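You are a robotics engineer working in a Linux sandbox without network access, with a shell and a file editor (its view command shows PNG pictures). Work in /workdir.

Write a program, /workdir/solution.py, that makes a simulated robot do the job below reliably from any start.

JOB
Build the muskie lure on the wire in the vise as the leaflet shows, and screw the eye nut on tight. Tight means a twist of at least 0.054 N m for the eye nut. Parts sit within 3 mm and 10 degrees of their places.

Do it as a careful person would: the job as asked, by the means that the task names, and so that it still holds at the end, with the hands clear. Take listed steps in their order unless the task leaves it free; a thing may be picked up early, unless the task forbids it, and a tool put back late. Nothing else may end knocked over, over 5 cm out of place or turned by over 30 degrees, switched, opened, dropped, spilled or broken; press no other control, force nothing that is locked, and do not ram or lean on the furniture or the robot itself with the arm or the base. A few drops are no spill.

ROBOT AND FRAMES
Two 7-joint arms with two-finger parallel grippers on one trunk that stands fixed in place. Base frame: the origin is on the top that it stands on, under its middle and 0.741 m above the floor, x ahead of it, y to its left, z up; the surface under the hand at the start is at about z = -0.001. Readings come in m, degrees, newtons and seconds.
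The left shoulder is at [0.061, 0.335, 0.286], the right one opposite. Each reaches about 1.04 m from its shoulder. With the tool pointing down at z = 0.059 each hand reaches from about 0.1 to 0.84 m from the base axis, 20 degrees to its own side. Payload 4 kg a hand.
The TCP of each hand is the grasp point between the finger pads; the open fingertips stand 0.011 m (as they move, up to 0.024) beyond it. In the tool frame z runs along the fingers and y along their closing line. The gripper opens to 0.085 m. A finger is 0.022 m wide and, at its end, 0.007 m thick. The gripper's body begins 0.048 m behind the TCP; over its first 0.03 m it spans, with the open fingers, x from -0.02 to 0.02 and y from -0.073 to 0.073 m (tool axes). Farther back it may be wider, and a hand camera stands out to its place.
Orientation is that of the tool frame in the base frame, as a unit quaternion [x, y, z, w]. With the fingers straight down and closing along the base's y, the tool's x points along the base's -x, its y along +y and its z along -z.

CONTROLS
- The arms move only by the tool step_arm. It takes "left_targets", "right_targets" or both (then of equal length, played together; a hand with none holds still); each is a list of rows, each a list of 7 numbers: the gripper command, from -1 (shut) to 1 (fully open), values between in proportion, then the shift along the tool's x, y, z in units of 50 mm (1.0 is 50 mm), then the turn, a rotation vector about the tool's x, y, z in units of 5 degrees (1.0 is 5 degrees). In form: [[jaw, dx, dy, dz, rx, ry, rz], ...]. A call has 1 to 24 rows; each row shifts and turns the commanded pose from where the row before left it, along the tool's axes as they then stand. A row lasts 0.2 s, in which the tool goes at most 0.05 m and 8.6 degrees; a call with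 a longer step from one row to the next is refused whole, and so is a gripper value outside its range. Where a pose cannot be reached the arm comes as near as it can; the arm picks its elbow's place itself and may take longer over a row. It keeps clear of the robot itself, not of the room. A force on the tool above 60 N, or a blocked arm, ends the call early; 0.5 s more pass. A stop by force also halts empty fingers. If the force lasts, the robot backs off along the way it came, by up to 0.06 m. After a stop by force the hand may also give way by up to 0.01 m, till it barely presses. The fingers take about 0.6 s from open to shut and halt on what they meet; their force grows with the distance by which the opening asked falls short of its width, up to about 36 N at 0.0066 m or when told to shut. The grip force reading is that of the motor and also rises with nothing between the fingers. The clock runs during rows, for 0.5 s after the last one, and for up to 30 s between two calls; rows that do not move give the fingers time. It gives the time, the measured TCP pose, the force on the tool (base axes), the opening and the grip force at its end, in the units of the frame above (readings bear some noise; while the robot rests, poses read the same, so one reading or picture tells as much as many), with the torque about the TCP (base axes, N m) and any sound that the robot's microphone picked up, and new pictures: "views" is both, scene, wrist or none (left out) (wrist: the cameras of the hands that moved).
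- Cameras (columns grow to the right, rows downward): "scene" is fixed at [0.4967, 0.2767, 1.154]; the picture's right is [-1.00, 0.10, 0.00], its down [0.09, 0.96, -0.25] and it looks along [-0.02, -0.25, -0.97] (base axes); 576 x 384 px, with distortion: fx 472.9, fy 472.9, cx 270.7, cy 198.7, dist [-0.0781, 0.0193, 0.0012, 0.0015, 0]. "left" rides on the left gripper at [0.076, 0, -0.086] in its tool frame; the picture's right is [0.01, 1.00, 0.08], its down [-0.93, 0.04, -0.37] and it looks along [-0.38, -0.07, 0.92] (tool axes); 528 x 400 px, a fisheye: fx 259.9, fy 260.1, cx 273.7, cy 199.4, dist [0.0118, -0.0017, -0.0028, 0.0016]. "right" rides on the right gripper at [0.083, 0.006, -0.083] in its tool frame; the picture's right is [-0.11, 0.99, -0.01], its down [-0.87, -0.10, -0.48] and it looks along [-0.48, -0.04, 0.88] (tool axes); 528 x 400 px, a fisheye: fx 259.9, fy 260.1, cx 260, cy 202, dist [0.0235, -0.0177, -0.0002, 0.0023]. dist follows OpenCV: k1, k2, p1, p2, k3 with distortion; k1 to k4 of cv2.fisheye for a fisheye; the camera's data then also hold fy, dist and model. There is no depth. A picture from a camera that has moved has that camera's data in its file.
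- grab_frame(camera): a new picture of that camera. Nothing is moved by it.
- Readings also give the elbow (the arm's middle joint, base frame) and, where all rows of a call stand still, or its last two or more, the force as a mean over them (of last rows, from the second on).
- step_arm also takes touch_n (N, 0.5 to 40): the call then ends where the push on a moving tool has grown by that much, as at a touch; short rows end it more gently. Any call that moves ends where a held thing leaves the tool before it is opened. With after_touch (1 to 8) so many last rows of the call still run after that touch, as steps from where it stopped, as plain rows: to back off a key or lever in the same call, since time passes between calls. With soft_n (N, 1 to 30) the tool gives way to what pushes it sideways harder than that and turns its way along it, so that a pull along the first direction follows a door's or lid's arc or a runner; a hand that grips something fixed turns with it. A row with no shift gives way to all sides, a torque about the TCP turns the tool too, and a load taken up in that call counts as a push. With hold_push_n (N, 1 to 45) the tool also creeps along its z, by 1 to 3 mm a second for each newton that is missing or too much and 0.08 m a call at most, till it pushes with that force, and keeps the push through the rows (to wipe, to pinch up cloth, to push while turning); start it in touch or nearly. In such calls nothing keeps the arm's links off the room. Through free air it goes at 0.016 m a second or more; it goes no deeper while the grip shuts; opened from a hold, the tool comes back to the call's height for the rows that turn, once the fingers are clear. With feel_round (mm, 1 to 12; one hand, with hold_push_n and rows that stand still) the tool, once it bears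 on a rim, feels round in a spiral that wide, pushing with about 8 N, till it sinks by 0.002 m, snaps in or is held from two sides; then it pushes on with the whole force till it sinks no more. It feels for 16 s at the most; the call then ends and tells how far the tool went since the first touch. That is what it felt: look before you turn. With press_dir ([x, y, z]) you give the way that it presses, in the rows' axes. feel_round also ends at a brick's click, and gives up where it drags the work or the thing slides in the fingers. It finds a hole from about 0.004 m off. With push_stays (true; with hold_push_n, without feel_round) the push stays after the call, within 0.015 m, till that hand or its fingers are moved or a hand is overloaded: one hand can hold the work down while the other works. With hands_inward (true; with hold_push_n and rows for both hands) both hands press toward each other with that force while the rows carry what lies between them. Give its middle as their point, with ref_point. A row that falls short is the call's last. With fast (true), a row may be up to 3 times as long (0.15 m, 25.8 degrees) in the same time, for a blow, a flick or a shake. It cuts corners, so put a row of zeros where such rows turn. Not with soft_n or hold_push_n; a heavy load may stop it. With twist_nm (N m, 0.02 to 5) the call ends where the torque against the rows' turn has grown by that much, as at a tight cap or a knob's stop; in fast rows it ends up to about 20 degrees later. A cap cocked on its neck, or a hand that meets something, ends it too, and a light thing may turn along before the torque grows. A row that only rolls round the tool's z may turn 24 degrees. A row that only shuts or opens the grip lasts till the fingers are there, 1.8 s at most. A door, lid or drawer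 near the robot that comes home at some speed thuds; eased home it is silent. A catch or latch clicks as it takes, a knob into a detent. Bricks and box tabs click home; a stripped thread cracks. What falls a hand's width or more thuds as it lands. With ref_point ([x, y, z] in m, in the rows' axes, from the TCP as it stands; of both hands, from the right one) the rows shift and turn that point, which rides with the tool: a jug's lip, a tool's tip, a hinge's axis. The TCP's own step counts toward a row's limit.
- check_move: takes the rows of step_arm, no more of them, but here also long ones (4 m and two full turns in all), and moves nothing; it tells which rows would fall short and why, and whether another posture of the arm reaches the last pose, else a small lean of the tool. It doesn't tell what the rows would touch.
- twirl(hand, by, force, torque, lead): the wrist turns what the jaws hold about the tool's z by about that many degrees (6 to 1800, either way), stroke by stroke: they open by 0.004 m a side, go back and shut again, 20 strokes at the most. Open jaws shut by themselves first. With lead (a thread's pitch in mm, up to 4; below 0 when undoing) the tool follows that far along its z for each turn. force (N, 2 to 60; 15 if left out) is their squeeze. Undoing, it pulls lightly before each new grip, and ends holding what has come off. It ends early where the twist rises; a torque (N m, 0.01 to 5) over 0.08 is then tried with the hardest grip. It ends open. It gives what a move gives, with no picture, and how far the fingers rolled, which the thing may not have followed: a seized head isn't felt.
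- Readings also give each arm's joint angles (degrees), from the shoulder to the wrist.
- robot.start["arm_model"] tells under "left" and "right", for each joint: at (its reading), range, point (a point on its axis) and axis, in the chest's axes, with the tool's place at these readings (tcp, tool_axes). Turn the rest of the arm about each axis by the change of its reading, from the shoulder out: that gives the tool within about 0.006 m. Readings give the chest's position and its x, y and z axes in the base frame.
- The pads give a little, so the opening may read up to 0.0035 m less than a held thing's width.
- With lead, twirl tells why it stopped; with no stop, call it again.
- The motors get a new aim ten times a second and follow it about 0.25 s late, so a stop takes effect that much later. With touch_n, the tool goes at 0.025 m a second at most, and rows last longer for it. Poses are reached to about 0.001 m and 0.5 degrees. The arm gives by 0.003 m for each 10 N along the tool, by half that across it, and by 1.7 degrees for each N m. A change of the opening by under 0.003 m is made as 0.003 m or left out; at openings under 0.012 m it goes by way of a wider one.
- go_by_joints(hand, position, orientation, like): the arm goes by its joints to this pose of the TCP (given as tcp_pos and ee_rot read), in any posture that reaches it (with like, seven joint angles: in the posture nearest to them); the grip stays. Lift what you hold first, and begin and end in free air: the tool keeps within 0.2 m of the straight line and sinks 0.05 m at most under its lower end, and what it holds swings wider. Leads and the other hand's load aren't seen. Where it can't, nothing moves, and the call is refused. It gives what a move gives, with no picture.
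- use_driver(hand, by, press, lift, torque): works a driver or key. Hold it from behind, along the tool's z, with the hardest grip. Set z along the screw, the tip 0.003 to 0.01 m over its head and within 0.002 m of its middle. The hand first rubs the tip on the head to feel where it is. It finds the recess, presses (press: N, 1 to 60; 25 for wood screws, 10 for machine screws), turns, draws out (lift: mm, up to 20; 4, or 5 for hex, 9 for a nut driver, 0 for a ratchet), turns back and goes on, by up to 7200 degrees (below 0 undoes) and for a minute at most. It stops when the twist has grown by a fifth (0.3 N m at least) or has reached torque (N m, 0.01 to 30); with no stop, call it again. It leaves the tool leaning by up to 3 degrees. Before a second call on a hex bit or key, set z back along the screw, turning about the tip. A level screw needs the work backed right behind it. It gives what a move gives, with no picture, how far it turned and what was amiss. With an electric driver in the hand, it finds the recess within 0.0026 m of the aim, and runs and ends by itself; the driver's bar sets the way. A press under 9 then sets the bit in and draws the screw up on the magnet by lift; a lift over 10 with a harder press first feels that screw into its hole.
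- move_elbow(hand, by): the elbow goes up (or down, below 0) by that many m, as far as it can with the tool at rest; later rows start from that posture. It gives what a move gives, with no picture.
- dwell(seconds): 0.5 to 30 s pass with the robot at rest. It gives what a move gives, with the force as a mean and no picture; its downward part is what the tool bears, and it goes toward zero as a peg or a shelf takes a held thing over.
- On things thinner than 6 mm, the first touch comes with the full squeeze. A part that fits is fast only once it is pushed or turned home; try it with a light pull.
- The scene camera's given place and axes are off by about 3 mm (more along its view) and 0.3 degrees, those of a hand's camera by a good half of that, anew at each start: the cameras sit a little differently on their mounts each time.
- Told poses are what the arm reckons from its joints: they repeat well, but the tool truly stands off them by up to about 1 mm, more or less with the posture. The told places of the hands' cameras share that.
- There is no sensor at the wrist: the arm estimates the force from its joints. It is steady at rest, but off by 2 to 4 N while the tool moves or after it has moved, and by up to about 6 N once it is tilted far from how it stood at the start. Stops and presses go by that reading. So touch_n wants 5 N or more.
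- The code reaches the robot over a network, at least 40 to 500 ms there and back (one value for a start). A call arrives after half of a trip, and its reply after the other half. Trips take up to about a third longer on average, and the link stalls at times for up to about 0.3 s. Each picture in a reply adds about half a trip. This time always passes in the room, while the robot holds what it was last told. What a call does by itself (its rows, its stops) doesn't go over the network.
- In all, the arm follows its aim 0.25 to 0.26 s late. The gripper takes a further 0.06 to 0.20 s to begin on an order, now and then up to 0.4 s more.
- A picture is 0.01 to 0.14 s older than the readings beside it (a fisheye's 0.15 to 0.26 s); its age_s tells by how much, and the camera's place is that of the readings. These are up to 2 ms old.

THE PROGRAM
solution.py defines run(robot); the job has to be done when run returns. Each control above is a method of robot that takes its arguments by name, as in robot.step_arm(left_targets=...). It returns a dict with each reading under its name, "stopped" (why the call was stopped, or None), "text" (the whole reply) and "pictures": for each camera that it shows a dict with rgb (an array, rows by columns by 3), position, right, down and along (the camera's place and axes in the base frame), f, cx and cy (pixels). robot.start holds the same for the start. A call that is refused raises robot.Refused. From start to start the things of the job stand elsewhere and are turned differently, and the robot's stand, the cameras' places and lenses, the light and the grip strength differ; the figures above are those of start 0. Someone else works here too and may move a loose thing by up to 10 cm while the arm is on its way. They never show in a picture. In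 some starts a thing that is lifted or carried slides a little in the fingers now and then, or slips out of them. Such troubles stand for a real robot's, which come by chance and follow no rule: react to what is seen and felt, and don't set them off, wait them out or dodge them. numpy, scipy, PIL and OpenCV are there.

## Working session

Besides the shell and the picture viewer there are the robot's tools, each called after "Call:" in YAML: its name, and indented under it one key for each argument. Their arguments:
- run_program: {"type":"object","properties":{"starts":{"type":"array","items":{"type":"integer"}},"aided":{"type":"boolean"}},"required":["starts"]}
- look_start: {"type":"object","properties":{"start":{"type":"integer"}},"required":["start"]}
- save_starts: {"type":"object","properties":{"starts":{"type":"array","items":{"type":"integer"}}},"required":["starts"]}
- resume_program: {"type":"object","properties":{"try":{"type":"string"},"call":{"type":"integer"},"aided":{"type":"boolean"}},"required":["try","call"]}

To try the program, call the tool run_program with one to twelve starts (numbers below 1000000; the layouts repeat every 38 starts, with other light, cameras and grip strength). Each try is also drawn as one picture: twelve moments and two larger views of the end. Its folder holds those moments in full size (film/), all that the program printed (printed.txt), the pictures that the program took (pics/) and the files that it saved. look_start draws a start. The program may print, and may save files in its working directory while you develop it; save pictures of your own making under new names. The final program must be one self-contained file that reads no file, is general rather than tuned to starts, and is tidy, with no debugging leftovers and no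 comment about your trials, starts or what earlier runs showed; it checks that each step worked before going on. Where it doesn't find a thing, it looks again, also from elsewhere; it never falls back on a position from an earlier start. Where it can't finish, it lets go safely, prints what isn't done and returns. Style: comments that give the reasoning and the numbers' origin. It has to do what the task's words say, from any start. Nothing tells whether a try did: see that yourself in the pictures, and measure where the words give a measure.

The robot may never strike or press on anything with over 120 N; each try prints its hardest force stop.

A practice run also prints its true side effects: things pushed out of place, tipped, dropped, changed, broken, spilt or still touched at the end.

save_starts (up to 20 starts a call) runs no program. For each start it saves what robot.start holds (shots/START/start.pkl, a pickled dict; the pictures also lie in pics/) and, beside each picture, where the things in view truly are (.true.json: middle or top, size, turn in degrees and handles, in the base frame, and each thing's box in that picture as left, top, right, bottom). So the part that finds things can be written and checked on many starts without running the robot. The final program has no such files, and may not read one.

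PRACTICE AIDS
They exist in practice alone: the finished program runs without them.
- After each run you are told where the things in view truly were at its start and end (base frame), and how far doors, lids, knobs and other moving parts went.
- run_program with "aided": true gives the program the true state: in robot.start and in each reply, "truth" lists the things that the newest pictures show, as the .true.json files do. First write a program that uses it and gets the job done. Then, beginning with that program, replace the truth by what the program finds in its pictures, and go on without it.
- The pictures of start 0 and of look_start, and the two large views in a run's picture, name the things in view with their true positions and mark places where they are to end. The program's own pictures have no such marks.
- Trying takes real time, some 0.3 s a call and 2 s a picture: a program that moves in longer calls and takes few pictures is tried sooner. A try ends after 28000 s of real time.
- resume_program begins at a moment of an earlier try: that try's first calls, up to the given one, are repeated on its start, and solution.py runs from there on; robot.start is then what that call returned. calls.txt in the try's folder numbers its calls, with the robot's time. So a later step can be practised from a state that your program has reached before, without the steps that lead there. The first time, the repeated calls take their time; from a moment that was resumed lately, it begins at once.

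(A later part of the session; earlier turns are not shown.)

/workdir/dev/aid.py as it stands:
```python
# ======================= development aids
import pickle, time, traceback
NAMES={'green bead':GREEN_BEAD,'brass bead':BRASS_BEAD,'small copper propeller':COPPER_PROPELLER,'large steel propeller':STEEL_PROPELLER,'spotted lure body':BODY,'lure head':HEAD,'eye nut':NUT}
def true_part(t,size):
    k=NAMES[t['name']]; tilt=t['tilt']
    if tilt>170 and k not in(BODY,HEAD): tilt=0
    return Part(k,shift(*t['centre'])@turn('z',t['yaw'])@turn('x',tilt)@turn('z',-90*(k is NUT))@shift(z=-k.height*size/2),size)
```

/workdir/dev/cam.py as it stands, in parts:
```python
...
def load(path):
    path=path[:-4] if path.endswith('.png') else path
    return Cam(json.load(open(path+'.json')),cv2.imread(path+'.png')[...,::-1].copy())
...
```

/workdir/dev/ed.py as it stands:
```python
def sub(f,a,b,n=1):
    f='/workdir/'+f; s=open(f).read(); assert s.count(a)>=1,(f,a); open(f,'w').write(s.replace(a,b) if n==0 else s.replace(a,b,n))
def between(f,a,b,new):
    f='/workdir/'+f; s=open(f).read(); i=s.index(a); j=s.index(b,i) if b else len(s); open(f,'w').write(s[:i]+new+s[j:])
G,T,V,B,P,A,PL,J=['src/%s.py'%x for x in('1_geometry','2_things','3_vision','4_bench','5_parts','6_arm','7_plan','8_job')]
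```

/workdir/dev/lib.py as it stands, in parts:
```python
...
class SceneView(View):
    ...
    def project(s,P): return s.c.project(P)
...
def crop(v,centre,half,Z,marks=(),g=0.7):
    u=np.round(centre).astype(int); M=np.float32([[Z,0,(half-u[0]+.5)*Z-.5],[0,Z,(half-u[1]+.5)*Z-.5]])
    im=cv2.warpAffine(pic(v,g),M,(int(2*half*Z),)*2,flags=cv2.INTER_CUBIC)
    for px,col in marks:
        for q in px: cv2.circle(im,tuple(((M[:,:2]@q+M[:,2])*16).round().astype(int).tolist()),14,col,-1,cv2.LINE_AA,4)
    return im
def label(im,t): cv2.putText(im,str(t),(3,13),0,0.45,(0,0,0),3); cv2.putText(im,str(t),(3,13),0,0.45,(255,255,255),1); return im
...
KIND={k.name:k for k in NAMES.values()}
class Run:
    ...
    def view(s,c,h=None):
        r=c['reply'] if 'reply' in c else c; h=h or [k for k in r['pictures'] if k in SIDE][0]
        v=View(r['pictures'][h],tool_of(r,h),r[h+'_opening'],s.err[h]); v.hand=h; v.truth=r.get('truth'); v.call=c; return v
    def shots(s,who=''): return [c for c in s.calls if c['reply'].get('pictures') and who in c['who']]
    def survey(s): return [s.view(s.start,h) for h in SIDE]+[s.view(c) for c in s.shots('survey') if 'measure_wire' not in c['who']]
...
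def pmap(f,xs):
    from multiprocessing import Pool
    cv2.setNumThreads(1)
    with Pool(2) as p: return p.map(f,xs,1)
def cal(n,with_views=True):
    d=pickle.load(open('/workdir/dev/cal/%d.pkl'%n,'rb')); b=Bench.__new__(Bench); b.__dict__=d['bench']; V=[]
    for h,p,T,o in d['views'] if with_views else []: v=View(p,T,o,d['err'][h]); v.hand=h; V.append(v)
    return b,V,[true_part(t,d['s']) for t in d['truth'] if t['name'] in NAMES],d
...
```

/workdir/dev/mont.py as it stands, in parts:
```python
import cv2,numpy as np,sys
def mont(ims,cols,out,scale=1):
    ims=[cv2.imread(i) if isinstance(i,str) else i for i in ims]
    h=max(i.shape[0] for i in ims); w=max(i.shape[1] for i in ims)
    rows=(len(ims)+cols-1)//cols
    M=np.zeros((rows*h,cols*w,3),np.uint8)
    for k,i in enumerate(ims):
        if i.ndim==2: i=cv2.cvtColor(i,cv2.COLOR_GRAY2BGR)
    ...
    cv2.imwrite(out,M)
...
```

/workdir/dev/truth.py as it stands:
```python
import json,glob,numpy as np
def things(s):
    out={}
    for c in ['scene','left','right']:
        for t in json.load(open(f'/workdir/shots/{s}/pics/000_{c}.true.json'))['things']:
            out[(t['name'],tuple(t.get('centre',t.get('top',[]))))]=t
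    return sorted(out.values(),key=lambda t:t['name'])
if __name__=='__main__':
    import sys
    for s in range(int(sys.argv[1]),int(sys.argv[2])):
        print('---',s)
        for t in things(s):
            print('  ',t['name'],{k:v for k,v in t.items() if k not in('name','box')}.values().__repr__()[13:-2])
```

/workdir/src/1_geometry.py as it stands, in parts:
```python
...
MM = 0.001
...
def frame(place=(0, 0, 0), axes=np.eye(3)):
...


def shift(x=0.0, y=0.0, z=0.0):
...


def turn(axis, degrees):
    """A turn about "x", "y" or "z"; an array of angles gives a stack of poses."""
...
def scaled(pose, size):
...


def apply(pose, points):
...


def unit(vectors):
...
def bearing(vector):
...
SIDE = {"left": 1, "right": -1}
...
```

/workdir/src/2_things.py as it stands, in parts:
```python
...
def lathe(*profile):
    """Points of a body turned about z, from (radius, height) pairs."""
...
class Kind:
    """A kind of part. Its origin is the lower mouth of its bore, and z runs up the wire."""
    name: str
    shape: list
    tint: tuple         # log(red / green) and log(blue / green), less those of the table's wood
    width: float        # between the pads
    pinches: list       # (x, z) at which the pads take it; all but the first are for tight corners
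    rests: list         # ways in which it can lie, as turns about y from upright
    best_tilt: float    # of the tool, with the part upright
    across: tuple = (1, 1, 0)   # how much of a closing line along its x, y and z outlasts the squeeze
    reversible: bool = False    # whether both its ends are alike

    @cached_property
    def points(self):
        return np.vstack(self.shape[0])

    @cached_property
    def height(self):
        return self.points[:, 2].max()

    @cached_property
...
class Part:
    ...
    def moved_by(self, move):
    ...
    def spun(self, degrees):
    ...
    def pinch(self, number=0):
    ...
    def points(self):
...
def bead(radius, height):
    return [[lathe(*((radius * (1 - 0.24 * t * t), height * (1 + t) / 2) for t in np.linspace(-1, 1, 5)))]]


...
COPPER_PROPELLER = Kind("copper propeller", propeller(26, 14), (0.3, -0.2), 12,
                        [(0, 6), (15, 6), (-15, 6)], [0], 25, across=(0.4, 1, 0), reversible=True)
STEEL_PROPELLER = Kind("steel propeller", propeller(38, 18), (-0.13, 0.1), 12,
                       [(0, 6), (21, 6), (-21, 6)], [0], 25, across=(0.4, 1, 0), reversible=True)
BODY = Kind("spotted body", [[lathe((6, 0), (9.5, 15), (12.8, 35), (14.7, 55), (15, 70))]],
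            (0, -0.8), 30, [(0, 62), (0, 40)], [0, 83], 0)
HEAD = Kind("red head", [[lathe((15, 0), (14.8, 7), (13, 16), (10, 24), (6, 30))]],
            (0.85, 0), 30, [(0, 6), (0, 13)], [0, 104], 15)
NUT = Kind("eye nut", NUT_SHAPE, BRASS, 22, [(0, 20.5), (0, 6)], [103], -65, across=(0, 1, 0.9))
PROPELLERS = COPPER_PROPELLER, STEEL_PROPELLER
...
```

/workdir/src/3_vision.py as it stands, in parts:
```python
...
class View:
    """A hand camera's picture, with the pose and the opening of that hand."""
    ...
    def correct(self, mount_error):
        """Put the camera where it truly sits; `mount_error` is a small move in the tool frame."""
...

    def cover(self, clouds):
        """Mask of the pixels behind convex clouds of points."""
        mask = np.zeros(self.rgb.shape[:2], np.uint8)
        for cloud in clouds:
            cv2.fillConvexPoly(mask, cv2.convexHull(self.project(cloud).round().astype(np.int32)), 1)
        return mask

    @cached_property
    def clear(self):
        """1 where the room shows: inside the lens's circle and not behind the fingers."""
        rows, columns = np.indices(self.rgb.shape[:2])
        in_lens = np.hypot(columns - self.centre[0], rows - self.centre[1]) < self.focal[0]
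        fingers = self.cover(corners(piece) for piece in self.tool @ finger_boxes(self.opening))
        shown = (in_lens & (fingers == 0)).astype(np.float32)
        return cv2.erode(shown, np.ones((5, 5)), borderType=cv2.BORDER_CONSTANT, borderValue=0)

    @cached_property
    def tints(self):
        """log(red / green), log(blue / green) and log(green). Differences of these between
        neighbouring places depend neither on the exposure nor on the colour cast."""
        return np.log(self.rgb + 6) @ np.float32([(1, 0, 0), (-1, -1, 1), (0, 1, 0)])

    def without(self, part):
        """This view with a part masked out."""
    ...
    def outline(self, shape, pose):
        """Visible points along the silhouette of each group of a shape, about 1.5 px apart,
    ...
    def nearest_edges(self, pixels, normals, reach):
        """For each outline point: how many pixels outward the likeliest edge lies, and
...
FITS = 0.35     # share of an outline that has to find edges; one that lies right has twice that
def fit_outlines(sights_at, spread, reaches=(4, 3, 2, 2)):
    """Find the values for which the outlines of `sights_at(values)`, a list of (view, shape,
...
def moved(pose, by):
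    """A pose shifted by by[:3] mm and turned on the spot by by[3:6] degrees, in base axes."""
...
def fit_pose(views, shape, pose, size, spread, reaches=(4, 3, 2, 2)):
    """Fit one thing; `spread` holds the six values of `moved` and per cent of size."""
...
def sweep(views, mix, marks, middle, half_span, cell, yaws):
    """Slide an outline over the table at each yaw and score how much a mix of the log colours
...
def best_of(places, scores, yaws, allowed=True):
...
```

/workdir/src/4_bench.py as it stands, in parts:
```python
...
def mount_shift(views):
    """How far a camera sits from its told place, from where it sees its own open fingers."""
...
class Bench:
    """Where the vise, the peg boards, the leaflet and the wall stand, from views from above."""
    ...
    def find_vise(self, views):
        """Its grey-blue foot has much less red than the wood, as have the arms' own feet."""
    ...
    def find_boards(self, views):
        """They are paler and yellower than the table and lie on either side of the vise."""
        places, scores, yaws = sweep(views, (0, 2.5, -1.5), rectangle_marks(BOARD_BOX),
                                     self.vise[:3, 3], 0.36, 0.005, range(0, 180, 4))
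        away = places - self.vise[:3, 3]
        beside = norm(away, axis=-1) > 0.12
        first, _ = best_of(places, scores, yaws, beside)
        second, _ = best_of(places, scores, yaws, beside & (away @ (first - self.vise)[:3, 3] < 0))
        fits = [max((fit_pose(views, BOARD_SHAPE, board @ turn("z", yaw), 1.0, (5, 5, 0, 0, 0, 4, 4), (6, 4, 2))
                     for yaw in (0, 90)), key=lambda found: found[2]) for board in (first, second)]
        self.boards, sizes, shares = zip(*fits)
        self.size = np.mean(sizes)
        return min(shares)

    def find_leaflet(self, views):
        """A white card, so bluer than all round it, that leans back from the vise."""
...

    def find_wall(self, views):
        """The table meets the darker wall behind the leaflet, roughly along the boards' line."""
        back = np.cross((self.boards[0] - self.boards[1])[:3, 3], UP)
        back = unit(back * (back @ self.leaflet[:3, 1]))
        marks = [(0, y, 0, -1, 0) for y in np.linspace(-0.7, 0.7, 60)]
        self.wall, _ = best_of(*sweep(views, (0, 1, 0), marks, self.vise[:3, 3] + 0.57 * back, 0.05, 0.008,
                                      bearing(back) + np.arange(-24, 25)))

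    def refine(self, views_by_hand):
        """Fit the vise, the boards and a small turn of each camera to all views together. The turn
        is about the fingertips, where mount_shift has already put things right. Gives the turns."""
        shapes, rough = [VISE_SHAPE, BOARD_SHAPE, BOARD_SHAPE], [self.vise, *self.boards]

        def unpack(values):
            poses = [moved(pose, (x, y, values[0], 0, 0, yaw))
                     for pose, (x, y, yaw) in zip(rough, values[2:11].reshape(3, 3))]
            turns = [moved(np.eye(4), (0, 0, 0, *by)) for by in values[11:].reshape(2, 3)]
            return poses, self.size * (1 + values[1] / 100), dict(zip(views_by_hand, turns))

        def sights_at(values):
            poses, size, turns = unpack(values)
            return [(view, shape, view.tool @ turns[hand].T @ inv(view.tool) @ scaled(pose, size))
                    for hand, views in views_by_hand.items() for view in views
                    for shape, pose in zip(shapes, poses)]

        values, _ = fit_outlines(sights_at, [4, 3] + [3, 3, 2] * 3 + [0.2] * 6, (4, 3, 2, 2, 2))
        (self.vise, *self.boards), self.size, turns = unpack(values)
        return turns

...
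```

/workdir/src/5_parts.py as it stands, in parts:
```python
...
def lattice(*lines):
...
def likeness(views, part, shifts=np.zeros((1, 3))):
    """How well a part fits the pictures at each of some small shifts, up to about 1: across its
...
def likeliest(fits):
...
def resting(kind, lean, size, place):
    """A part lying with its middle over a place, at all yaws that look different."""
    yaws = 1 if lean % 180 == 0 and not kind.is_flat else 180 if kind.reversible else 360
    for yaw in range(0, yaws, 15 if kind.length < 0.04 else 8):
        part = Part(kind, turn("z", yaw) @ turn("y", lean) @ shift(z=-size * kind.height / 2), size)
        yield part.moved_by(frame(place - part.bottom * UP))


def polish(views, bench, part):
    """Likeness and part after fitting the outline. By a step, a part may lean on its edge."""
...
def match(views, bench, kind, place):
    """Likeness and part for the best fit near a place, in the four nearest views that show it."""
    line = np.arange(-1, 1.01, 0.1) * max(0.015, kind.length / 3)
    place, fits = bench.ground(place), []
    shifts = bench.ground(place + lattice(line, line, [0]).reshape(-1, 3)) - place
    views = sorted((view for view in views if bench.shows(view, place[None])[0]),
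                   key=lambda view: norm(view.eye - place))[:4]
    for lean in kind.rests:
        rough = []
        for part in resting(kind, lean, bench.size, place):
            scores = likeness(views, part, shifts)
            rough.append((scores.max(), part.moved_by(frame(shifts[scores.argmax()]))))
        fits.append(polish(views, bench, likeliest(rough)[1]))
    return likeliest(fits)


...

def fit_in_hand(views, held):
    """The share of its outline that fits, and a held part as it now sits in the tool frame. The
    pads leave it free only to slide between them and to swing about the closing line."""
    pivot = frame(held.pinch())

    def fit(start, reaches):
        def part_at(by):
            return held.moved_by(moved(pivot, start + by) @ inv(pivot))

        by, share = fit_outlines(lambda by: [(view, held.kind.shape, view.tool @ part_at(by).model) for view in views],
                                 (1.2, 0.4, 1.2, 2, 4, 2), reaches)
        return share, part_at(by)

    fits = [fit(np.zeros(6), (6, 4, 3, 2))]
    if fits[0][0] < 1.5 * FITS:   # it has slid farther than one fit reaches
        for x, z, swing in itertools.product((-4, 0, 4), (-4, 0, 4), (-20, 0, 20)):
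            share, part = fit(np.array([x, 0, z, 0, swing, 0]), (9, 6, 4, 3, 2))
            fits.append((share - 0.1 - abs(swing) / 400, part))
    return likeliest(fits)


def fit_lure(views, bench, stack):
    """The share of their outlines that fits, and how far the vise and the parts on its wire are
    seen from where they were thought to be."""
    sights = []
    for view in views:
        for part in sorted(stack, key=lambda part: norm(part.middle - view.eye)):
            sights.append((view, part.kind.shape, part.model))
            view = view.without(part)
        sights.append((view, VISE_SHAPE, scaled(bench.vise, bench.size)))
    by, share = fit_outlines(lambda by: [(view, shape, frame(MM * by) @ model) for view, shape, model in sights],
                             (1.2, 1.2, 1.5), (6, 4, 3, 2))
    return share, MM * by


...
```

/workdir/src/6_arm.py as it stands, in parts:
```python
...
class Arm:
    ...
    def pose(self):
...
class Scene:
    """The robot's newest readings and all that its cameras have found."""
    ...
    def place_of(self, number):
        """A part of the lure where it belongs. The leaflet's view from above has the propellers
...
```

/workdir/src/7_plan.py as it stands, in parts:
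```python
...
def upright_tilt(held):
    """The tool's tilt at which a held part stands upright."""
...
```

```bash
cd /workdir/dev && python - <<'E'
from ed import *
sub(T,'''    reversible: bool = False    # whether both its ends are alike
''','''    reversible: bool = False    # whether both its ends are alike
    mouth: float = 3.4          # radius of the bore's countersink
''')
sub(T,'''    @cached_property
    def is_flat(self):
        return self.across[0] < 1
''','''    @cached_property
    def is_flat(self):
        return self.across[0] < 1

    def face(self, upper):
        """The shape of one end: its rim and the countersink."""
        z = self.height * upper
        return [[self.points[np.isclose(self.points[:, 2], z)]], [lathe((self.mouth, z / MM))]]
''')
sub(T,'''    return [[lathe(*((radius * (1 - 0.24 * t * t), height * (1 + t) / 2) for t in np.linspace(-1, 1, 5)))]]''',
'''    """A barrel with ends of 5.7 mm radius."""
    return [[lathe(*((radius + (5.7 - radius) * t * t, height * (1 + t) / 2) for t in np.linspace(-1, 1, 5)))]]''')
sub(T,"[0, 83], 0)","[0, 83], 0, mouth=4.2)")
sub(T,"(10, 24), (6, 30))","(10, 24), (6.5, 30))")
sub(T,"[0, 104], 15)","[0, 104], 15, mouth=4.2)")
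between(P,"def fit_in_hand","def fit_lure",'''def fit_in_hand(views, held):
    """The share of its outline that fits, and a held part as it now sits in the tool frame. The
    pads leave it free only to slide between them and to swing about the closing line. They hide
    most of its outline, so an end that faces the camera is fitted along with it."""
    pivot, sight = frame(held.pinch()), unit(apply(inv(views[-1].tool), views[-1].eye) - held.middle)
    facing = held.pose[:3, 2] @ sight
    shape = held.kind.shape + held.kind.face(facing > 0) * int(abs(facing) > 0.6 and held.kind is not NUT)

    def fit(slide, swing):
        def part_at(by):
            start = np.append(slide * np.cross(sight, (0, 1, 0)), (0, swing, 0))
            return held.moved_by(moved(pivot, start + by) @ inv(pivot))

        by, share = fit_outlines(lambda by: [(view, shape, view.tool @ part_at(by).model) for view in views],
                                 (1.2, 0.4, 1.2, 2, 3, 2), (5, 4, 3, 2))
        # It mostly stays as it was taken, and a short outline finds edges in any background.
        doubt = (abs(slide) / 100 + abs(swing) / 150) * (1 + 80 / (1 + length))
        return share - doubt, part_at(by)

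    length = sum(len(view.outline(shape, view.tool @ held.model)[0]) for view in views)
    return likeliest(fit(slide, swing) for slide in (0, 2, -2, 4, -4, 7, -7) for swing in (0, 15, -15))


''')
E
cat > s11.py <<'E'
exec(open("/workdir/dev/lib.py").read())
C=pickle.load(open('held.pkl','rb'))
def swing(p): return (upright_tilt(p)+90)%180-90
def one(i):
    s,tm,who,p,T,o,e,k,P,size,t=C[i]; v=View(p,T,o,e); held=Part(KIND[k],P,size)
    if who!='hover' or (i and C[i-1][0]==s and C[i-1][7]==k and held.kind is not NUT): return
    tp=true_part(t,size).moved_by(inv(T)); t0=time.process_time(); share,ref=fit_in_hand([v],held); dt=time.process_time()-t0
    sight=unit(apply(inv(T),v.eye)-held.middle); perp=np.cross(sight,(0,1,0)); out=[]
    for d,a in ((3,0),(-3,0),(6,0),(-6,0),(0,15),(0,-15)):
        pv=frame(held.pinch()); sh,f=fit_in_hand([v],held.moved_by(moved(pv,(*(d*perp),0,a,0))@inv(pv))); er=(f.middle-ref.middle)@perp*1e3; ea=swing(f)-swing(ref)
        out.append('.' if abs(er)<1 and abs(ea)<5 and sh>FITS else '(%.0f %.0f %.2f)'%(er,ea,sh))
    return '%s %.0f %s t%.0f sh %.2f moved %.1f/%.1f err %.1f/%.1f a%.0f %s'%(s,tm,k[:3],upright_tilt(held),share,(ref.middle-held.middle)@perp*1e3,(ref.middle-held.middle)@sight*1e3,(ref.middle-tp.middle)@perp*1e3,(ref.middle-tp.middle)@sight*1e3,swing(ref)-swing(held),' '.join(out))
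for r in sorted(filter(None,pmap(one,range(len(C)))),key=lambda r:r.split()[2]): print(r)
E
time python s11.py
```

```text
76 892 bra t60 sh 0.73 moved -0.4/0.1 err 0.2/-0.7 a1 . . . . (0 -15 0.61) (-0 14 0.74)
76 1037 bra t25 sh 0.64 moved -0.6/0.1 err -0.3/-0.0 a-1 . . . . (0 -14 0.64) (0 32 0.51)
77 390 bra t53 sh 0.73 moved -0.6/0.3 err 0.1/0.3 a-1 . . . . (0 -13 0.65) (-0 15 0.70)
77 514 bra t25 sh 0.67 moved 0.0/0.3 err 0.6/0.7 a1 . . . . (0 -15 0.77) (-0 14 0.66)
78 354 bra t44 sh 0.77 moved 0.2/-0.1 err -0.1/0.1 a-0 . . . . (1 -13 0.68) (0 16 0.70)
78 500 bra t35 sh 0.67 moved -0.1/-0.1 err 0.1/0.3 a-1 . . . . (0 -15 0.63) (1 17 0.68)
80 800 bra t44 sh 0.82 moved -0.7/-0.1 err 0.5/-1.7 a-1 . . . . (0 -13 0.76) (-2 16 0.79)
80 936 bra t25 sh 0.72 moved -1.5/-0.0 err -0.1/-1.4 a-0 . . . . (1 -15 0.67) (1 15 0.58)
81 370 bra t53 sh 0.76 moved 0.5/0.1 err 0.3/-0.1 a1 . . . . (2 -16 0.65) (-1 13 0.72)
81 497 bra t35 sh 0.66 moved -0.7/0.0 err -1.2/-0.2 a-1 . . . . (0 -15 0.69) (1 17 0.60)
83 371 bra t36 sh 0.76 moved -1.5/-0.1 err -0.9/-0.7 a-0 . . . . (2 -16 0.73) .
83 501 bra t25 sh 0.74 moved -0.1/0.3 err 0.3/0.7 a1 . . . . (-0 -15 0.78) (-0 14 0.66)
84 376 bra t53 sh 0.72 moved 0.1/0.3 err -0.7/-0.4 a1 . . . . (0 -15 0.73) (-0 14 0.76)
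84 495 bra t25 sh 0.64 moved -0.6/0.2 err 0.2/0.8 a-1 . . . . (0 -13 0.65) (2 16 0.50)
88 427 bra t44 sh 0.74 moved -1.4/-0.2 err 0.1/0.5 a-1 . . . . (1 -15 0.66) (-1 16 0.71)
88 576 bra t25 sh 0.66 moved -0.6/0.1 err -0.4/0.1 a-1 . . . . (0 -13 0.66) .
76 204 cop t53 sh 0.76 moved -0.2/0.3 err -0.1/1.4 a-0 . . . . . (-1 15 0.62)
77 322 cop t44 sh 0.81 moved 0.1/0.4 err 1.0/-0.5 a-0 . . . . . (-1 14 0.66)
78 272 cop t44 sh 0.81 moved -0.5/0.2 err 0.1/0.3 a-1 . . . . . .
79 238 cop t53 sh 0.88 moved 0.2/0.1 err -0.1/0.1 a-0 . . . . . (-1 14 0.74)
80 728 cop t-44 sh 0.76 moved 0.1/-0.0 err -0.0/0.4 a-0 . (-1 2 0.65) (-1 2 0.52) (-6 1 0.63) (-1 -14 0.60) .
81 274 cop t44 sh 0.73 moved 0.2/0.6 err 0.8/0.4 a0 . . . . (-1 -13 0.59) (-1 14 0.60)
83 316 cop t44 sh 0.84 moved -0.1/0.1 err 0.3/0.9 a-0 . . . . . .
84 308 cop t44 sh 0.75 moved 0.1/0.7 err -0.6/0.2 a-0 . . . . . (-1 15 0.59)
85 234 cop t44 sh 0.84 moved -1.0/-0.0 err 1.0/-0.3 a0 . . . . . .
88 338 cop t-44 sh 0.59 moved -0.2/-0.1 err -0.3/1.4 a-1 (1 0 0.49) (-3 1 0.53) (6 -1 0.47) (-7 1 0.56) (2 -14 0.62) (-7 17 0.48)
76 1404 eye t-59 sh 0.68 moved 0.3/-0.5 err 0.4/-0.7 a1 . . . . (-0 -15 0.67) (0 14 0.63)
76 1406 eye t-59 sh 0.63 moved -0.1/-0.2 err 0.3/0.2 a0 . . . . (-0 -16 0.53) (-0 14 0.63)
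76 1409 eye t-59 sh 0.69 moved 0.2/-0.6 err 0.4/-0.0 a-1 . . . . (-0 -14 0.59) (0 16 0.66)
77 802 eye t-68 sh 0.59 moved 0.3/0.3 err 0.2/2.1 a-1 . . (1 0 0.50) . (-0 -15 0.58) (0 16 0.58)
77 804 eye t-68 sh 0.58 moved 1.1/-0.3 err 0.7/0.9 a-0 . . . . (-1 -15 0.65) (-1 15 0.59)
77 807 eye t-68 sh 0.61 moved 0.1/0.5 err -0.5/1.9 a-1 (1 0 0.59) . (1 0 0.55) . (-0 -15 0.67) (0 16 0.62)
78 698 eye t-43 sh 0.61 moved -0.7/-0.1 err -0.3/0.3 a-0 . . . . (0 -16 0.63) (-0 14 0.61)
78 700 eye t-43 sh 0.59 moved -1.0/-0.1 err -0.7/1.0 a0 . . . . (2 -16 0.55) (1 15 0.59)
78 703 eye t-43 sh 0.63 moved -0.7/-0.2 err -0.2/0.6 a1 . . . . (0 -16 0.59) (-0 14 0.61)
80 1119 eye t-43 sh 0.67 moved -1.9/-0.0 err 0.6/-0.0 a-0 . . . . (1 -15 0.66) (0 16 0.67)
80 1121 eye t-43 sh 0.62 moved -1.4/-0.0 err 1.3/-0.1 a-0 . . . . (0 -15 0.66) (0 16 0.64)
80 1124 eye t-43 sh 0.64 moved -1.8/-0.0 err 0.7/-0.2 a-0 . . . . (0 -15 0.65) (0 16 0.62)
81 758 eye t-78 sh 0.52 moved 0.3/-0.1 err 0.3/0.8 a-1 . (-2 2 0.50) . (-2 1 0.45) (-1 169 0.54) (-1 16 0.62)
81 760 eye t-78 sh 0.46 moved -0.8/1.5 err -1.2/2.6 a167 . . (1 -169 0.41) (-2 -168 0.36) . (1 -153 0.56)
81 762 eye t-78 sh 0.50 moved -0.1/-0.4 err 0.0/0.3 a-1 . . . . (-0 168 0.55) (0 15 0.48)
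81 765 eye t-82 sh 0.69 moved -0.0/-0.2 err -0.7/0.2 a0 . . . . (-1 167 0.57) (1 15 0.57)
81 767 eye t-82 sh 0.69 moved 0.2/-0.1 err -0.4/-0.4 a0 . . . . (-1 168 0.53) (0 15 0.60)
81 769 eye t-82 sh 0.70 moved 0.0/-0.2 err -0.2/-0.1 a-0 . . . . . (0 15 0.56)
83 700 eye t-78 sh 0.69 moved -0.4/0.2 err -0.2/1.2 a0 . . . . (-0 166 0.68) (1 14 0.68)
83 702 eye t-78 sh 0.69 moved -0.3/0.2 err -0.7/0.6 a0 (1 -1 0.63) . (1 -1 0.58) . (-0 166 0.67) (1 14 0.69)
83 704 eye t-78 sh 0.71 moved -0.1/0.2 err -0.7/0.8 a0 . . (1 -2 0.59) . (-0 166 0.70) (1 14 0.71)
84 668 eye t-68 sh 0.73 moved 0.3/-0.3 err 1.0/-0.1 a-0 . . . . (-1 -14 0.73) (0 15 0.71)
84 670 eye t-68 sh 0.71 moved 0.3/-0.4 err 0.6/0.2 a-0 . (-1 0 0.66) . (-1 0 0.61) (-1 -14 0.68) (-1 16 0.71)
84 672 eye t-68 sh 0.73 moved -0.6/-0.3 err 0.0/0.4 a0 . . . . (-0 -15 0.69) (0 15 0.73)
88 1090 eye t-59 sh 0.70 moved 0.0/-0.4 err -0.8/0.0 a1 . . . . (0 -15 0.71) (0 14 0.76)
88 1092 eye t-59 sh 0.72 moved 0.2/-0.3 err -0.4/-0.3 a0 . . . . (0 -15 0.69) (0 15 0.76)
88 1094 eye t-59 sh 0.67 moved 0.4/-0.3 err -0.3/0.4 a-0 . . . . (-0 -14 0.66) (0 15 0.74)
76 153 gre t60 sh 0.66 moved -0.2/0.3 err 0.9/0.1 a-0 . . . . (1 -12 0.64) (0 15 0.66)
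77 245 gre t53 sh 0.78 moved -0.0/0.2 err -0.2/0.4 a-0 . . . . . (0 15 0.71)
78 195 gre t-44 sh 0.71 moved -0.3/-0.1 err -0.5/-0.7 a-0 . . . . (1 -15 0.70) .
79 169 gre t53 sh 0.84 moved 0.1/0.2 err 0.4/0.9 a0 . . . . . (0 16 0.77)
80 325 gre t60 sh 0.61 moved 0.2/0.0 err 0.6/0.0 a2 . . . . (0 -16 0.50) (-0 13 0.64)
81 213 gre t-44 sh 0.81 moved -2.5/0.0 err 0.3/1.0 a-0 . . . . (0 -16 0.73) .
83 171 gre t53 sh 0.56 moved 0.3/-0.0 err -0.6/-0.6 a-1 . . . . (0 -12 0.58) (0 17 0.60)
84 177 gre t53 sh 0.65 moved 0.6/-0.0 err 0.6/0.1 a1 . . . . (-0 -16 0.62) (-0 14 0.62)
85 165 gre t44 sh 0.80 moved -1.2/-0.1 err 0.4/-2.0 a-1 . . . . . (0 16 0.64)
88 178 gre t60 sh 0.64 moved -0.2/0.0 err 0.6/0.3 a1 . . . . (0 -16 0.58) (-0 14 0.64)
89 165 gre t53 sh 0.80 moved -0.5/0.1 err 0.6/-0.4 a-1 . . . . . (0 17 0.74)
76 1204 red t-0 sh 0.70 moved 0.1/-1.4 err -0.5/-1.1 a2 . . . . . (-0 7 0.62)
77 569 red t35 sh 0.85 moved 0.4/1.2 err 0.6/1.6 a1 . . . . . .
78 559 red t-0 sh 0.80 moved 0.1/-0.1 err 0.1/-0.6 a3 . . . . (-1 -17 0.55) .
80 983 red t25 sh 0.59 moved 1.2/0.1 err 0.2/-0.1 a4 (1 -6 0.49) (-1 5 0.49) . (-1 -4 0.39) . .
81 625 red t12 sh 0.69 moved 0.5/0.4 err -1.1/-0.8 a1 . . . . . .
83 571 red t-0 sh 0.62 moved -0.6/-0.7 err -0.9/-2.2 a2 . . . . . (-0 6 0.51)
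84 541 red t35 sh 0.83 moved 0.5/0.9 err -0.7/0.6 a2 . . . . . .
88 876 red t25 sh 0.61 moved 0.6/0.4 err 0.2/1.0 a1 . . . . . .
76 963 spo t-44 sh 0.66 moved 0.1/0.4 err 1.6/2.2 a-1 . . . . . (-1 13 0.49)
77 453 spo t44 sh 0.58 moved -0.7/-0.5 err 0.1/-0.6 a2 . . . . (11 -20 0.48) (-8 13 0.60)
78 422 spo t44 sh 0.80 moved -0.2/-0.7 err -0.5/-3.0 a1 (1 -2 0.81) (-1 2 0.79) . . (7 -12 0.80) (-5 9 0.75)
80 869 spo t-12 sh 0.62 moved 0.2/0.9 err 1.3/0.6 a-4 . . . . . (-4 16 0.52)
81 434 spo t0 sh 0.65 moved 0.5/0.1 err 0.8/-2.5 a-2 . . . . (2 -5 0.58) .
83 426 spo t44 sh 0.72 moved -0.9/-1.1 err -1.9/-2.6 a2 (1 -2 0.69) . . . (9 -16 0.70) (-4 8 0.68)
84 447 spo t0 sh 0.61 moved 1.2/1.2 err 2.1/1.1 a-5 . . . . . .
88 520 spo t-0 sh 0.68 moved -0.3/1.0 err 1.7/-0.3 a-5 . . . . . .
76 1272 ste t25 sh 0.69 moved -0.3/0.4 err -0.1/-0.1 a2 . . . . (1 -17 0.54) .
77 740 ste t0 sh 0.69 moved 0.1/0.4 err 0.9/1.3 a0 . . . . . .
78 627 ste t-0 sh 0.73 moved 0.6/0.1 err 0.3/1.1 a0 . . . . . .
80 1040 ste t12 sh 0.47 moved 0.1/-0.2 err 0.7/-0.8 a-1 . . (1 2 0.39) (1 1 0.33) (2 -14 0.44) (0 17 0.40)
81 689 ste t-0 sh 0.77 moved -0.1/0.3 err 0.6/0.5 a0 . . . . . .
83 634 ste t12 sh 0.47 moved 0.9/0.5 err 2.5/1.9 a4 (-2 -4 0.45) (-2 -4 0.52) . (-2 -4 0.43) (-1 -17 0.42) (-1 11 0.39)
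84 597 ste t0 sh 0.71 moved 0.8/0.3 err -0.7/-0.1 a1 . . . . (3 -12 0.62) .
88 933 ste t-0 sh 0.80 moved -0.3/0.3 err 0.3/1.7 a0 . . . . (4 -12 0.60) .
real	0m39.857s
user	1m17.838s
sys	0m0.211s
```

```bash
cd /workdir/dev && cat > s12.py <<'E'
exec(open("/workdir/dev/lib.py").read())
C=pickle.load(open('held.pkl','rb')); ims=[]
for s,tm,who,p,T,o,e,k,P,size,t in C:
    if (int(s),round(tm)) in eval(sys.argv[1]):
        v=View(p,T,o,e); held=Part(KIND[k],P,size); share,new=fit_in_hand([v],held); sh=held.kind.shape+held.kind.face(True); o=lambda p:v.outline(sh,v.tool@p.model)[1]
        h=max(np.ptp(o(held),axis=0).max()*.6,30)
        ims.append(label(cv2.resize(crop(v,(o(held).min(0)+o(held).max(0))/2,h,500/2/h,[(o(held),(0,255,0)),(o(new),(0,0,255))]),(500,500)),'%s %.2f'%(s,share)))
cv2.imwrite('/workdir/view/a.png',np.vstack([np.hstack(ims[:3]),np.hstack(ims[3:])]))
E
python s12.py "[(84,447),(88,520),(80,869),(80,983),(83,634),(78,559)]"
```

```text
(no output)
```

View /workdir/view/a.png

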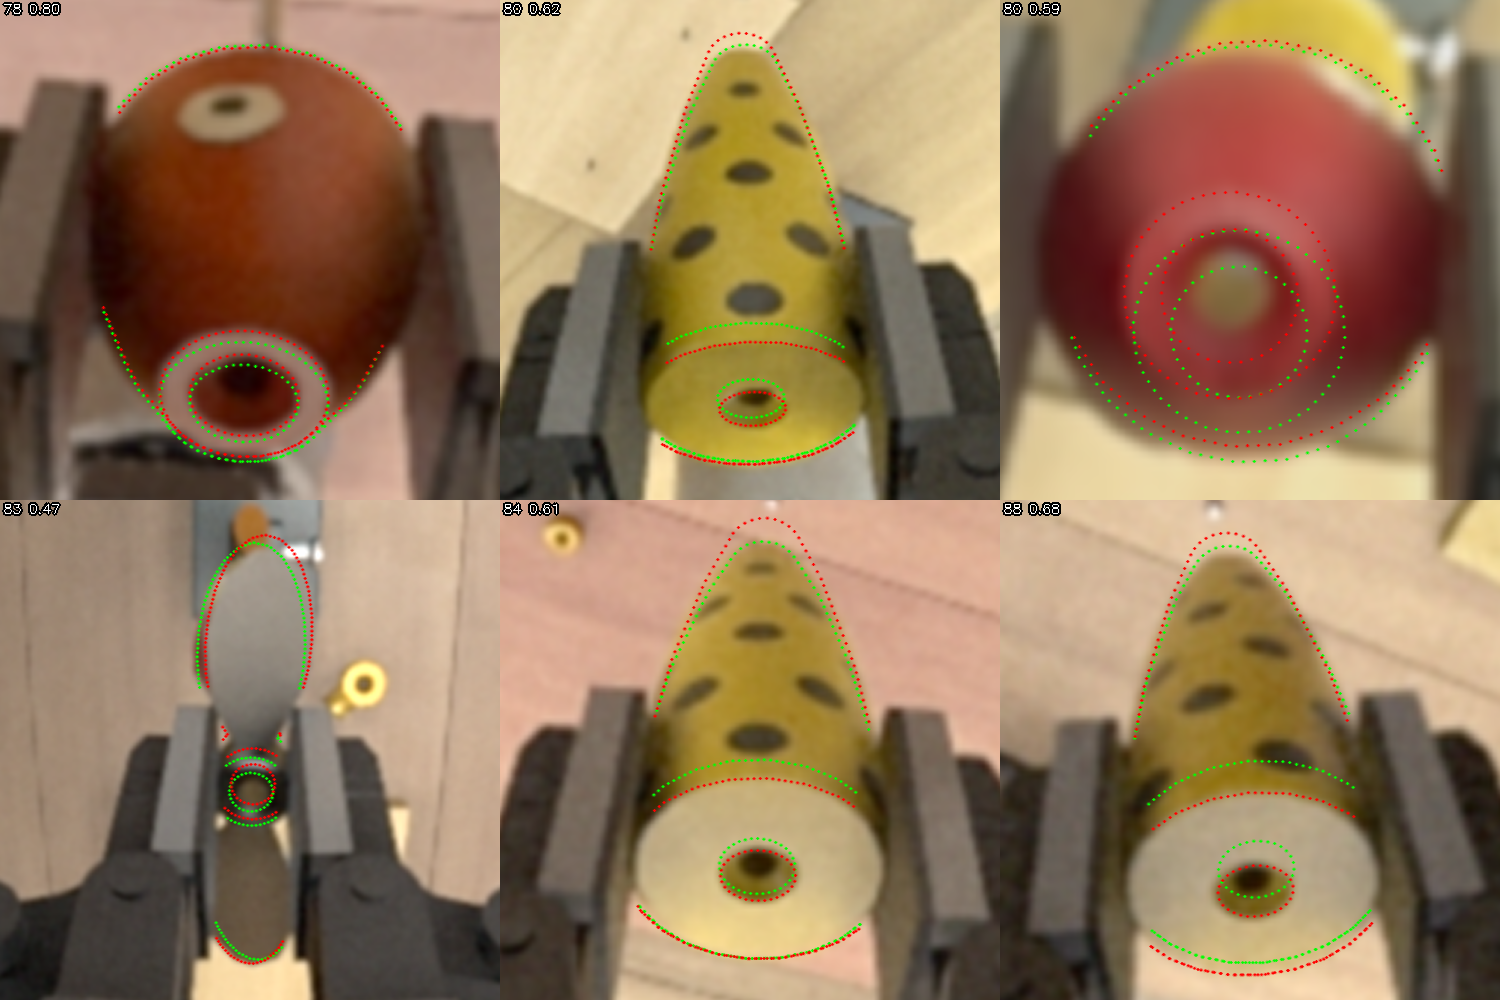

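```bash
cd /workdir/dev && cat > s13.py <<'E'
exec(open("/workdir/dev/lib.py").read())
def collect(kind):
    out=[]
    for name in sorted(glob.glob('/workdir/runs/025*')):
        R=Run(os.path.basename(name))
        if not hasattr(R,'bench'): continue
        size=cal(int(name.split('start')[1])%38,False)[3]['s']
        for c in R.shots():
            if c['wanted'] and c['wanted'][0]==kind.name and c['who'].split('/')[-1] in('approach','pick','hover','thread'):
                v=R.view(c); t=[t for t in v.truth if NAMES.get(t['name']) is kind]
                if t and t[0]['tilt']<3 and norm(t[0]['centre']-v.eye)<.2: v.call=None; out.append((v,true_part(t[0],size)))
    return out
def job(a):
    kind,H,r=KIND[a[0]],np.array(a[1],float),np.array(a[2],float); D=collect(kind)
    for it in range(8):
        A=[];B=[]; sh=[]
        for i,(v,p) in enumerate(D):
            top=p.pose[:3,2]@unit(v.eye-apply(p.model,(0,0,H[-1]*MM)))>.3
            S=[[lathe(*zip(r,H))]]+[[lathe((r[-1],H[-1]))]]*int(top)
            pose,_,s=fit_pose([v],S,p.pose,p.size,(1,1,1,0,0,0,0),(5,4,3,2)); sh.append(s); M=scaled(pose,p.size)
            pts,px,nn=v.outline(S,M)
            if not len(pts): continue
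            own=apply(inv(M),pts); d=((v.project(apply(M,own+MM*.1*unit(own*(1,1,0))))-px)*nn).sum(1)*10
            off,w=v.nearest_edges(px,nn,3); W=np.array([np.interp(own[:,2]/MM,H,e) for e in np.eye(len(H))]).T; w=np.sqrt(w/(1+(off/1.5)**2))
            A.append(W*(d*w)[:,None]); B.append(off*w)
        A=np.vstack(A);B=np.concatenate(B); r=r+np.linalg.solve(A.T@A+20*np.eye(len(H)),A.T@B)
        if it in(0,7): print(kind.name,len(D),round(np.mean(sh),3),r.round(1))
pmap(job,[('spotted body',[0,12,26,40,52,62,70],[6,8.8,11.4,13.4,14.5,14.8,14]),('red head',[0,7,16,24,30],[15,14.8,13,10,6.5]),('green bead',[0,3.5,7,10.5,14],[5.7,7.7,8.4,7.7,5.7]),('brass bead',[0,2.75,5.5,8.25,11],[5.7,6.9,7.3,6.9,5.7])])
E
python s13.py
```

```text
red head 37 0.646 [14.8 14.9 13.4 10.3  6.5]
red head 37 0.739 [14.3 14.6 13.9 10.9  6.6]
brass bead 46 0.586 [5.7 7.  7.3 7.  5.7]
brass bead 46 0.599 [5.8 7.  7.3 7.2 5.6]
spotted body 31 0.661 [ 6.   9.3 11.9 13.7 14.5 14.8 14. ]
spotted body 31 0.716 [ 6.1  9.7 12.4 14.2 14.7 14.6 14. ]
green bead 43 0.686 [5.9 7.9 8.4 7.8 5.7]
green bead 43 0.718 [6.2 8.  8.4 7.7 6.4]
```

```bash
cd /workdir/dev && python - <<'E'
from ed import *
sub(T,'''    """A barrel with ends of 5.7 mm radius."""
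    return [[lathe(*((radius + (5.7 - radius) * t * t,''','''    return [[lathe(*((radius * (1 - 0.23 * t * t),''')
sub(T,"lathe((6, 0), (9.5, 15), (12.8, 35), (14.7, 55), (15, 70))","lathe((6, 0), (9.7, 12), (12.4, 26), (14.2, 40), (15, 55), (14, 70))")
sub(T,"lathe((15, 0), (14.8, 7), (13, 16), (10, 24), (6.5, 30))","lathe((14.2, 0), (15, 7), (13.9, 16), (10.9, 24), (6.7, 30))")
sub(T,"[(0, 62), (0, 40)], [0, 83], 0","[(0, 58), (0, 40)], [0, 83, 180], 0")
sub(T,"[(0, 6), (0, 13)], [0, 104], 15","[(0, 7), (0, 13)], [0, 104, 180], 15")
sub(T,"[(0, 6), (15, 6), (-15, 6)], [0], 25, across=(0.4, 1, 0)","[(0, 6)], [0, 81, 99], 25, across=(0.4, 1, 1)")
sub(T,"[(0, 6), (21, 6), (-21, 6)], [0], 25, across=(0.4, 1, 0)","[(0, 6)], [0, 81, 99], 25, across=(0.4, 1, 1)")
sub(T,"[103], -65","[103, 0], -65")
sub(T,"# ways in which it can lie, as turns about y from upright","# leans at which it can lie, the usual one first: about y, or a propeller's x")
between(P,"    def fit(slide, swing):","def fit_lure",'''    length = sum(len(view.outline(shape, view.tool @ held.model)[0]) for view in views)

    def fit(slide):
        def part_at(by):
            return held.moved_by(frame(MM * slide * np.cross(sight, (0, 1, 0))) @ moved(pivot, by) @ inv(pivot))

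        by, share = fit_outlines(lambda by: [(view, shape, view.tool @ part_at(by).model) for view in views],
                                 (1.2, 0.4, 1.2, 1.5, 2, 2), (5, 4, 3, 2))
        # It mostly stays as it was taken, and a short outline finds edges in any background.
        return share - abs(slide) / 100 * (1 + 80 / (1 + length)), part_at(by)

    return likeliest(fit(slide) for slide in (0, 2, -2, 4, -4, 7, -7, 10, -10))


''')
sub(P,'''turn("z", yaw) @ turn("y", lean) @ shift(z=-size * kind.height / 2), size)''','''turn("z", yaw) @ tipped @ shift(z=-size * kind.height / 2), size)''')
sub(P,'''    for yaw in range(0, yaws, 15''','''    tipped = turn("x" if kind in PROPELLERS else "y", lean)
    for yaw in range(0, yaws, 15''')
sub(P,'''        fits.append(polish(views, bench, likeliest(rough)[1]))
''','''        score, part = polish(views, bench, likeliest(rough)[1])
        fits.append((score - 0.02 * kind.rests.index(lean), part))   # in doubt, it lies the usual way
''')
sub(B,'''        """They are paler and yellower than the table and lie on either side of the vise."""
        places, scores, yaws = sweep(views, (0, 2.5, -1.5), rectangle_marks''','''        """They lie on either side of the vise, paler than the table and their own shadows."""
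        places, scores, yaws = sweep(views, MIX, rectangle_marks''')
between(B,"    def find_wall","    def refine",'''    def find_wall(self, views):
        """The table meets the darker wall behind the leaflet. The vise is bolted on square to it."""
        back = self.vise[:3, 1] * np.sign(self.vise[:3, 1] @ self.leaflet[:3, 1])
        marks = [(0, y, 0, -1, 0) for y in np.linspace(-0.7, 0.7, 60)]
        self.wall, _ = best_of(*sweep(views, (0, 1, 0), marks, self.vise[:3, 3] + 0.57 * back, 0.03, 0.008,
                                      bearing(back) + np.arange(-2, 3)))

''')
E
cat > s14.py <<'E'
exec(open("/workdir/dev/lib.py").read())
def load(n):
    if n<38: b,V,_,_=cal(n); return b,V[:8]
    R=Run('025_start%d'%n); R.err={h:np.eye(4) for h in SIDE}; V=R.survey()[:8]
    for h in SIDE:
        e=mount_shift([v for v in V if v.hand==h])
        for v in V:
            if v.hand==h: v.correct(e)
    return cal(n%38,False)[0],V
def one(n):
    global MIX
    t,V=load(n); b=Bench.__new__(Bench); out=[n,round(b.find_vise(V),2)]
    for MIX in [(0,2.5,-1.5),(.5,.5,0),(1,1,0),(1,1,1)]:
        s=b.find_boards(V); e=max(min(norm((x-y)[:2,3]) for y in t.boards) for x in b.boards); out.append(round(s,2) if e<.005 else -1)
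    out.append(round(b.find_leaflet(V),2)); b.find_wall(V); out.append(round((inv(b.wall)@b.vise)[0,3],3)); out.append(round((bearing(b.wall[:3,0])-bearing(b.vise[:3,1])+90)%180-90))
    return out
X=np.array(pmap(one,list(range(38))+[76,77,78,79,80,81,83,84,85,86,88,89]))
print(X.min(0),X.max(0),X[(X[:,2:6]<0).any(1)],np.sort(X[:,7]),sep='\n')
E
time python s14.py
```

```text
[ 0.     0.61  -1.    -1.    -1.    -1.     0.64  -0.579 -2.   ]
[89.     0.85   0.83   0.83   0.83   0.83   0.88  -0.556  1.   ]
[[ 6.     0.75  -1.    -1.    -1.    -1.     0.75  -0.575  0.   ]
 [81.     0.75   0.74  -1.     0.74   0.74   0.81  -0.574  0.   ]
 [86.     0.66  -1.     0.66   0.66   0.66   0.83  -0.568  0.   ]]
[-0.579 -0.577 -0.575 -0.574 -0.574 -0.574 -0.573 -0.572 -0.572 -0.572 -0.571 -0.571 -0.571 -0.57  -0.57  -0.57  -0.57  -0.57  -0.57  -0.57  -0.57  -0.57
 -0.57  -0.569 -0.569 -0.569 -0.569 -0.569 -0.569 -0.569 -0.569 -0.569 -0.569 -0.569 -0.569 -0.569 -0.569 -0.568 -0.568 -0.568 -0.568 -0.567 -0.567 -0.567
 -0.567 -0.567 -0.566 -0.565 -0.559 -0.556]
real	1m25.561s
user	2m46.709s
sys	0m1.541s
```

```bash
cd /workdir/dev && cat > s15.py <<'E'
exec(open("/workdir/dev/lib.py").read())
from collections import defaultdict
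def scores(views,part,others):
    shifts = MM * lattice((-1, 0, 1), (-1, 0, 1), (-2, 0, 2)).reshape(-1, 3)
    part = max((part.spun(yaw) for yaw in range(0, 180 if part.kind.is_flat else 1, 5)), key=lambda spun: likeness(views, spun, shifts).max())
    pose, _, share = fit_pose(views, part.kind.shape, part.pose, part.size, (1, 1, 1, 0, 0, 4, 0), (5, 3, 2))
    p2, _, s2 = fit_pose(views, part.kind.shape+part.kind.face(True)*(part.kind is not NUT), part.pose, part.size, (1, 1, 1, 0, 0, 4, 0), (5, 3, 2))
    return share,likeness(views, Part(part.kind, pose, part.size))[0],s2
def one(name):
    R=Run(os.path.basename(name)); out=[]
    if not hasattr(R,'bench'): return out
    S=Scene.__new__(Scene); S.bench=R.bench
    for c in R.shots():
        w=c['who'].split('/')
        if w[-1]=='thread':
            R.bench.vise=c['vise']; n=c['nstack']; v=R.view(c)
            out.append((n,'near',1,scores([v],S.place_of(n),[])))
            if n<7: out.append((n+1,'near',0,scores([v],S.place_of(n+1),[])))
    L=[c for c in R.shots('look_at_lure')]
    for a,b in zip(L[::2],L[1::2]):
        R.bench.vise=a['vise']; V=[R.view(a),R.view(b)]
        if a['nstack']==8:
            for n in range(8): out.append((n,'far',1,scores(V,S.place_of(n),[])))
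            break
    return out
D=defaultdict(list)
for o in pmap(one,sorted(glob.glob('/workdir/runs/025*'))):
    for n,w,p,s in o: D[n,w,p].append(s)
for k in sorted(D): X=np.array(D[k]); print(k,len(X),X.min(0).round(2),np.median(X,0).round(2),X.max(0).round(2))
E
python s15.py
```

```text
(0, 'far', 1) 8 [0.52 0.21 0.5 ] [0.63 0.24 0.54] [0.67 0.39 0.61]
(0, 'near', 1) 11 [0.5  0.33 0.58] [0.6  0.67 0.61] [0.77 0.73 0.69]
(1, 'far', 1) 8 [0.67 0.48 0.56] [0.71 0.62 0.62] [0.77 0.68 0.67]
(1, 'near', 0) 11 [ 0.15 -0.01  0.14] [0.29 0.15 0.26] [0.41 0.26 0.44]
(1, 'near', 1) 10 [0.69 0.67 0.71] [0.77 0.84 0.8 ] [0.84 0.88 0.84]
(2, 'far', 1) 8 [0.49 0.27 0.36] [0.55 0.37 0.47] [0.64 0.39 0.5 ]
(2, 'near', 0) 10 [0.26 0.06 0.18] [0.35 0.31 0.44] [0.46 0.64 0.63]
(2, 'near', 1) 8 [0.46 0.38 0.53] [0.61 0.55 0.64] [0.71 0.65 0.75]
(3, 'far', 1) 8 [0.53 0.55 0.49] [0.61 0.63 0.56] [0.76 0.72 0.76]
(3, 'near', 0) 8 [0.08 0.   0.07] [0.12 0.08 0.11] [0.18 0.23 0.24]
(3, 'near', 1) 8 [0.63 0.51 0.66] [0.72 0.71 0.73] [0.82 0.85 0.77]
(4, 'far', 1) 8 [ 0.   -0.03  0.  ] [0.34 0.07 0.23] [0.44 0.33 0.33]
(4, 'near', 0) 8 [ 0.05 -0.    0.12] [0.13 0.18 0.23] [0.35 0.34 0.36]
(4, 'near', 1) 8 [0.52 0.15 0.57] [0.73 0.44 0.81] [0.85 0.48 0.87]
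(5, 'far', 1) 8 [0.55 0.32 0.5 ] [0.73 0.56 0.63] [0.95 0.65 0.95]
(5, 'near', 0) 8 [0.38 0.14 0.34] [0.44 0.21 0.45] [0.53 0.29 0.54]
(5, 'near', 1) 8 [0.61 0.54 0.58] [0.73 0.67 0.7 ] [0.84 0.85 0.84]
(6, 'far', 1) 8 [0.08 0.03 0.08] [0.58 0.47 0.54] [0.67 0.64 0.67]
(6, 'near', 0) 8 [0.12 0.01 0.18] [0.24 0.15 0.26] [0.3  0.29 0.38]
(6, 'near', 1) 8 [0.54 0.4  0.55] [0.6  0.69 0.66] [0.69 0.75 0.75]
(7, 'far', 1) 8 [0. 0. 0.] [0.4  0.41 0.4 ] [0.68 0.71 0.68]
(7, 'near', 0) 8 [0.17 0.01 0.17] [0.26 0.13 0.26] [0.41 0.19 0.41]
(7, 'near', 1) 8 [0.53 0.45 0.53] [0.63 0.62 0.63] [0.7  0.72 0.7 ]
```

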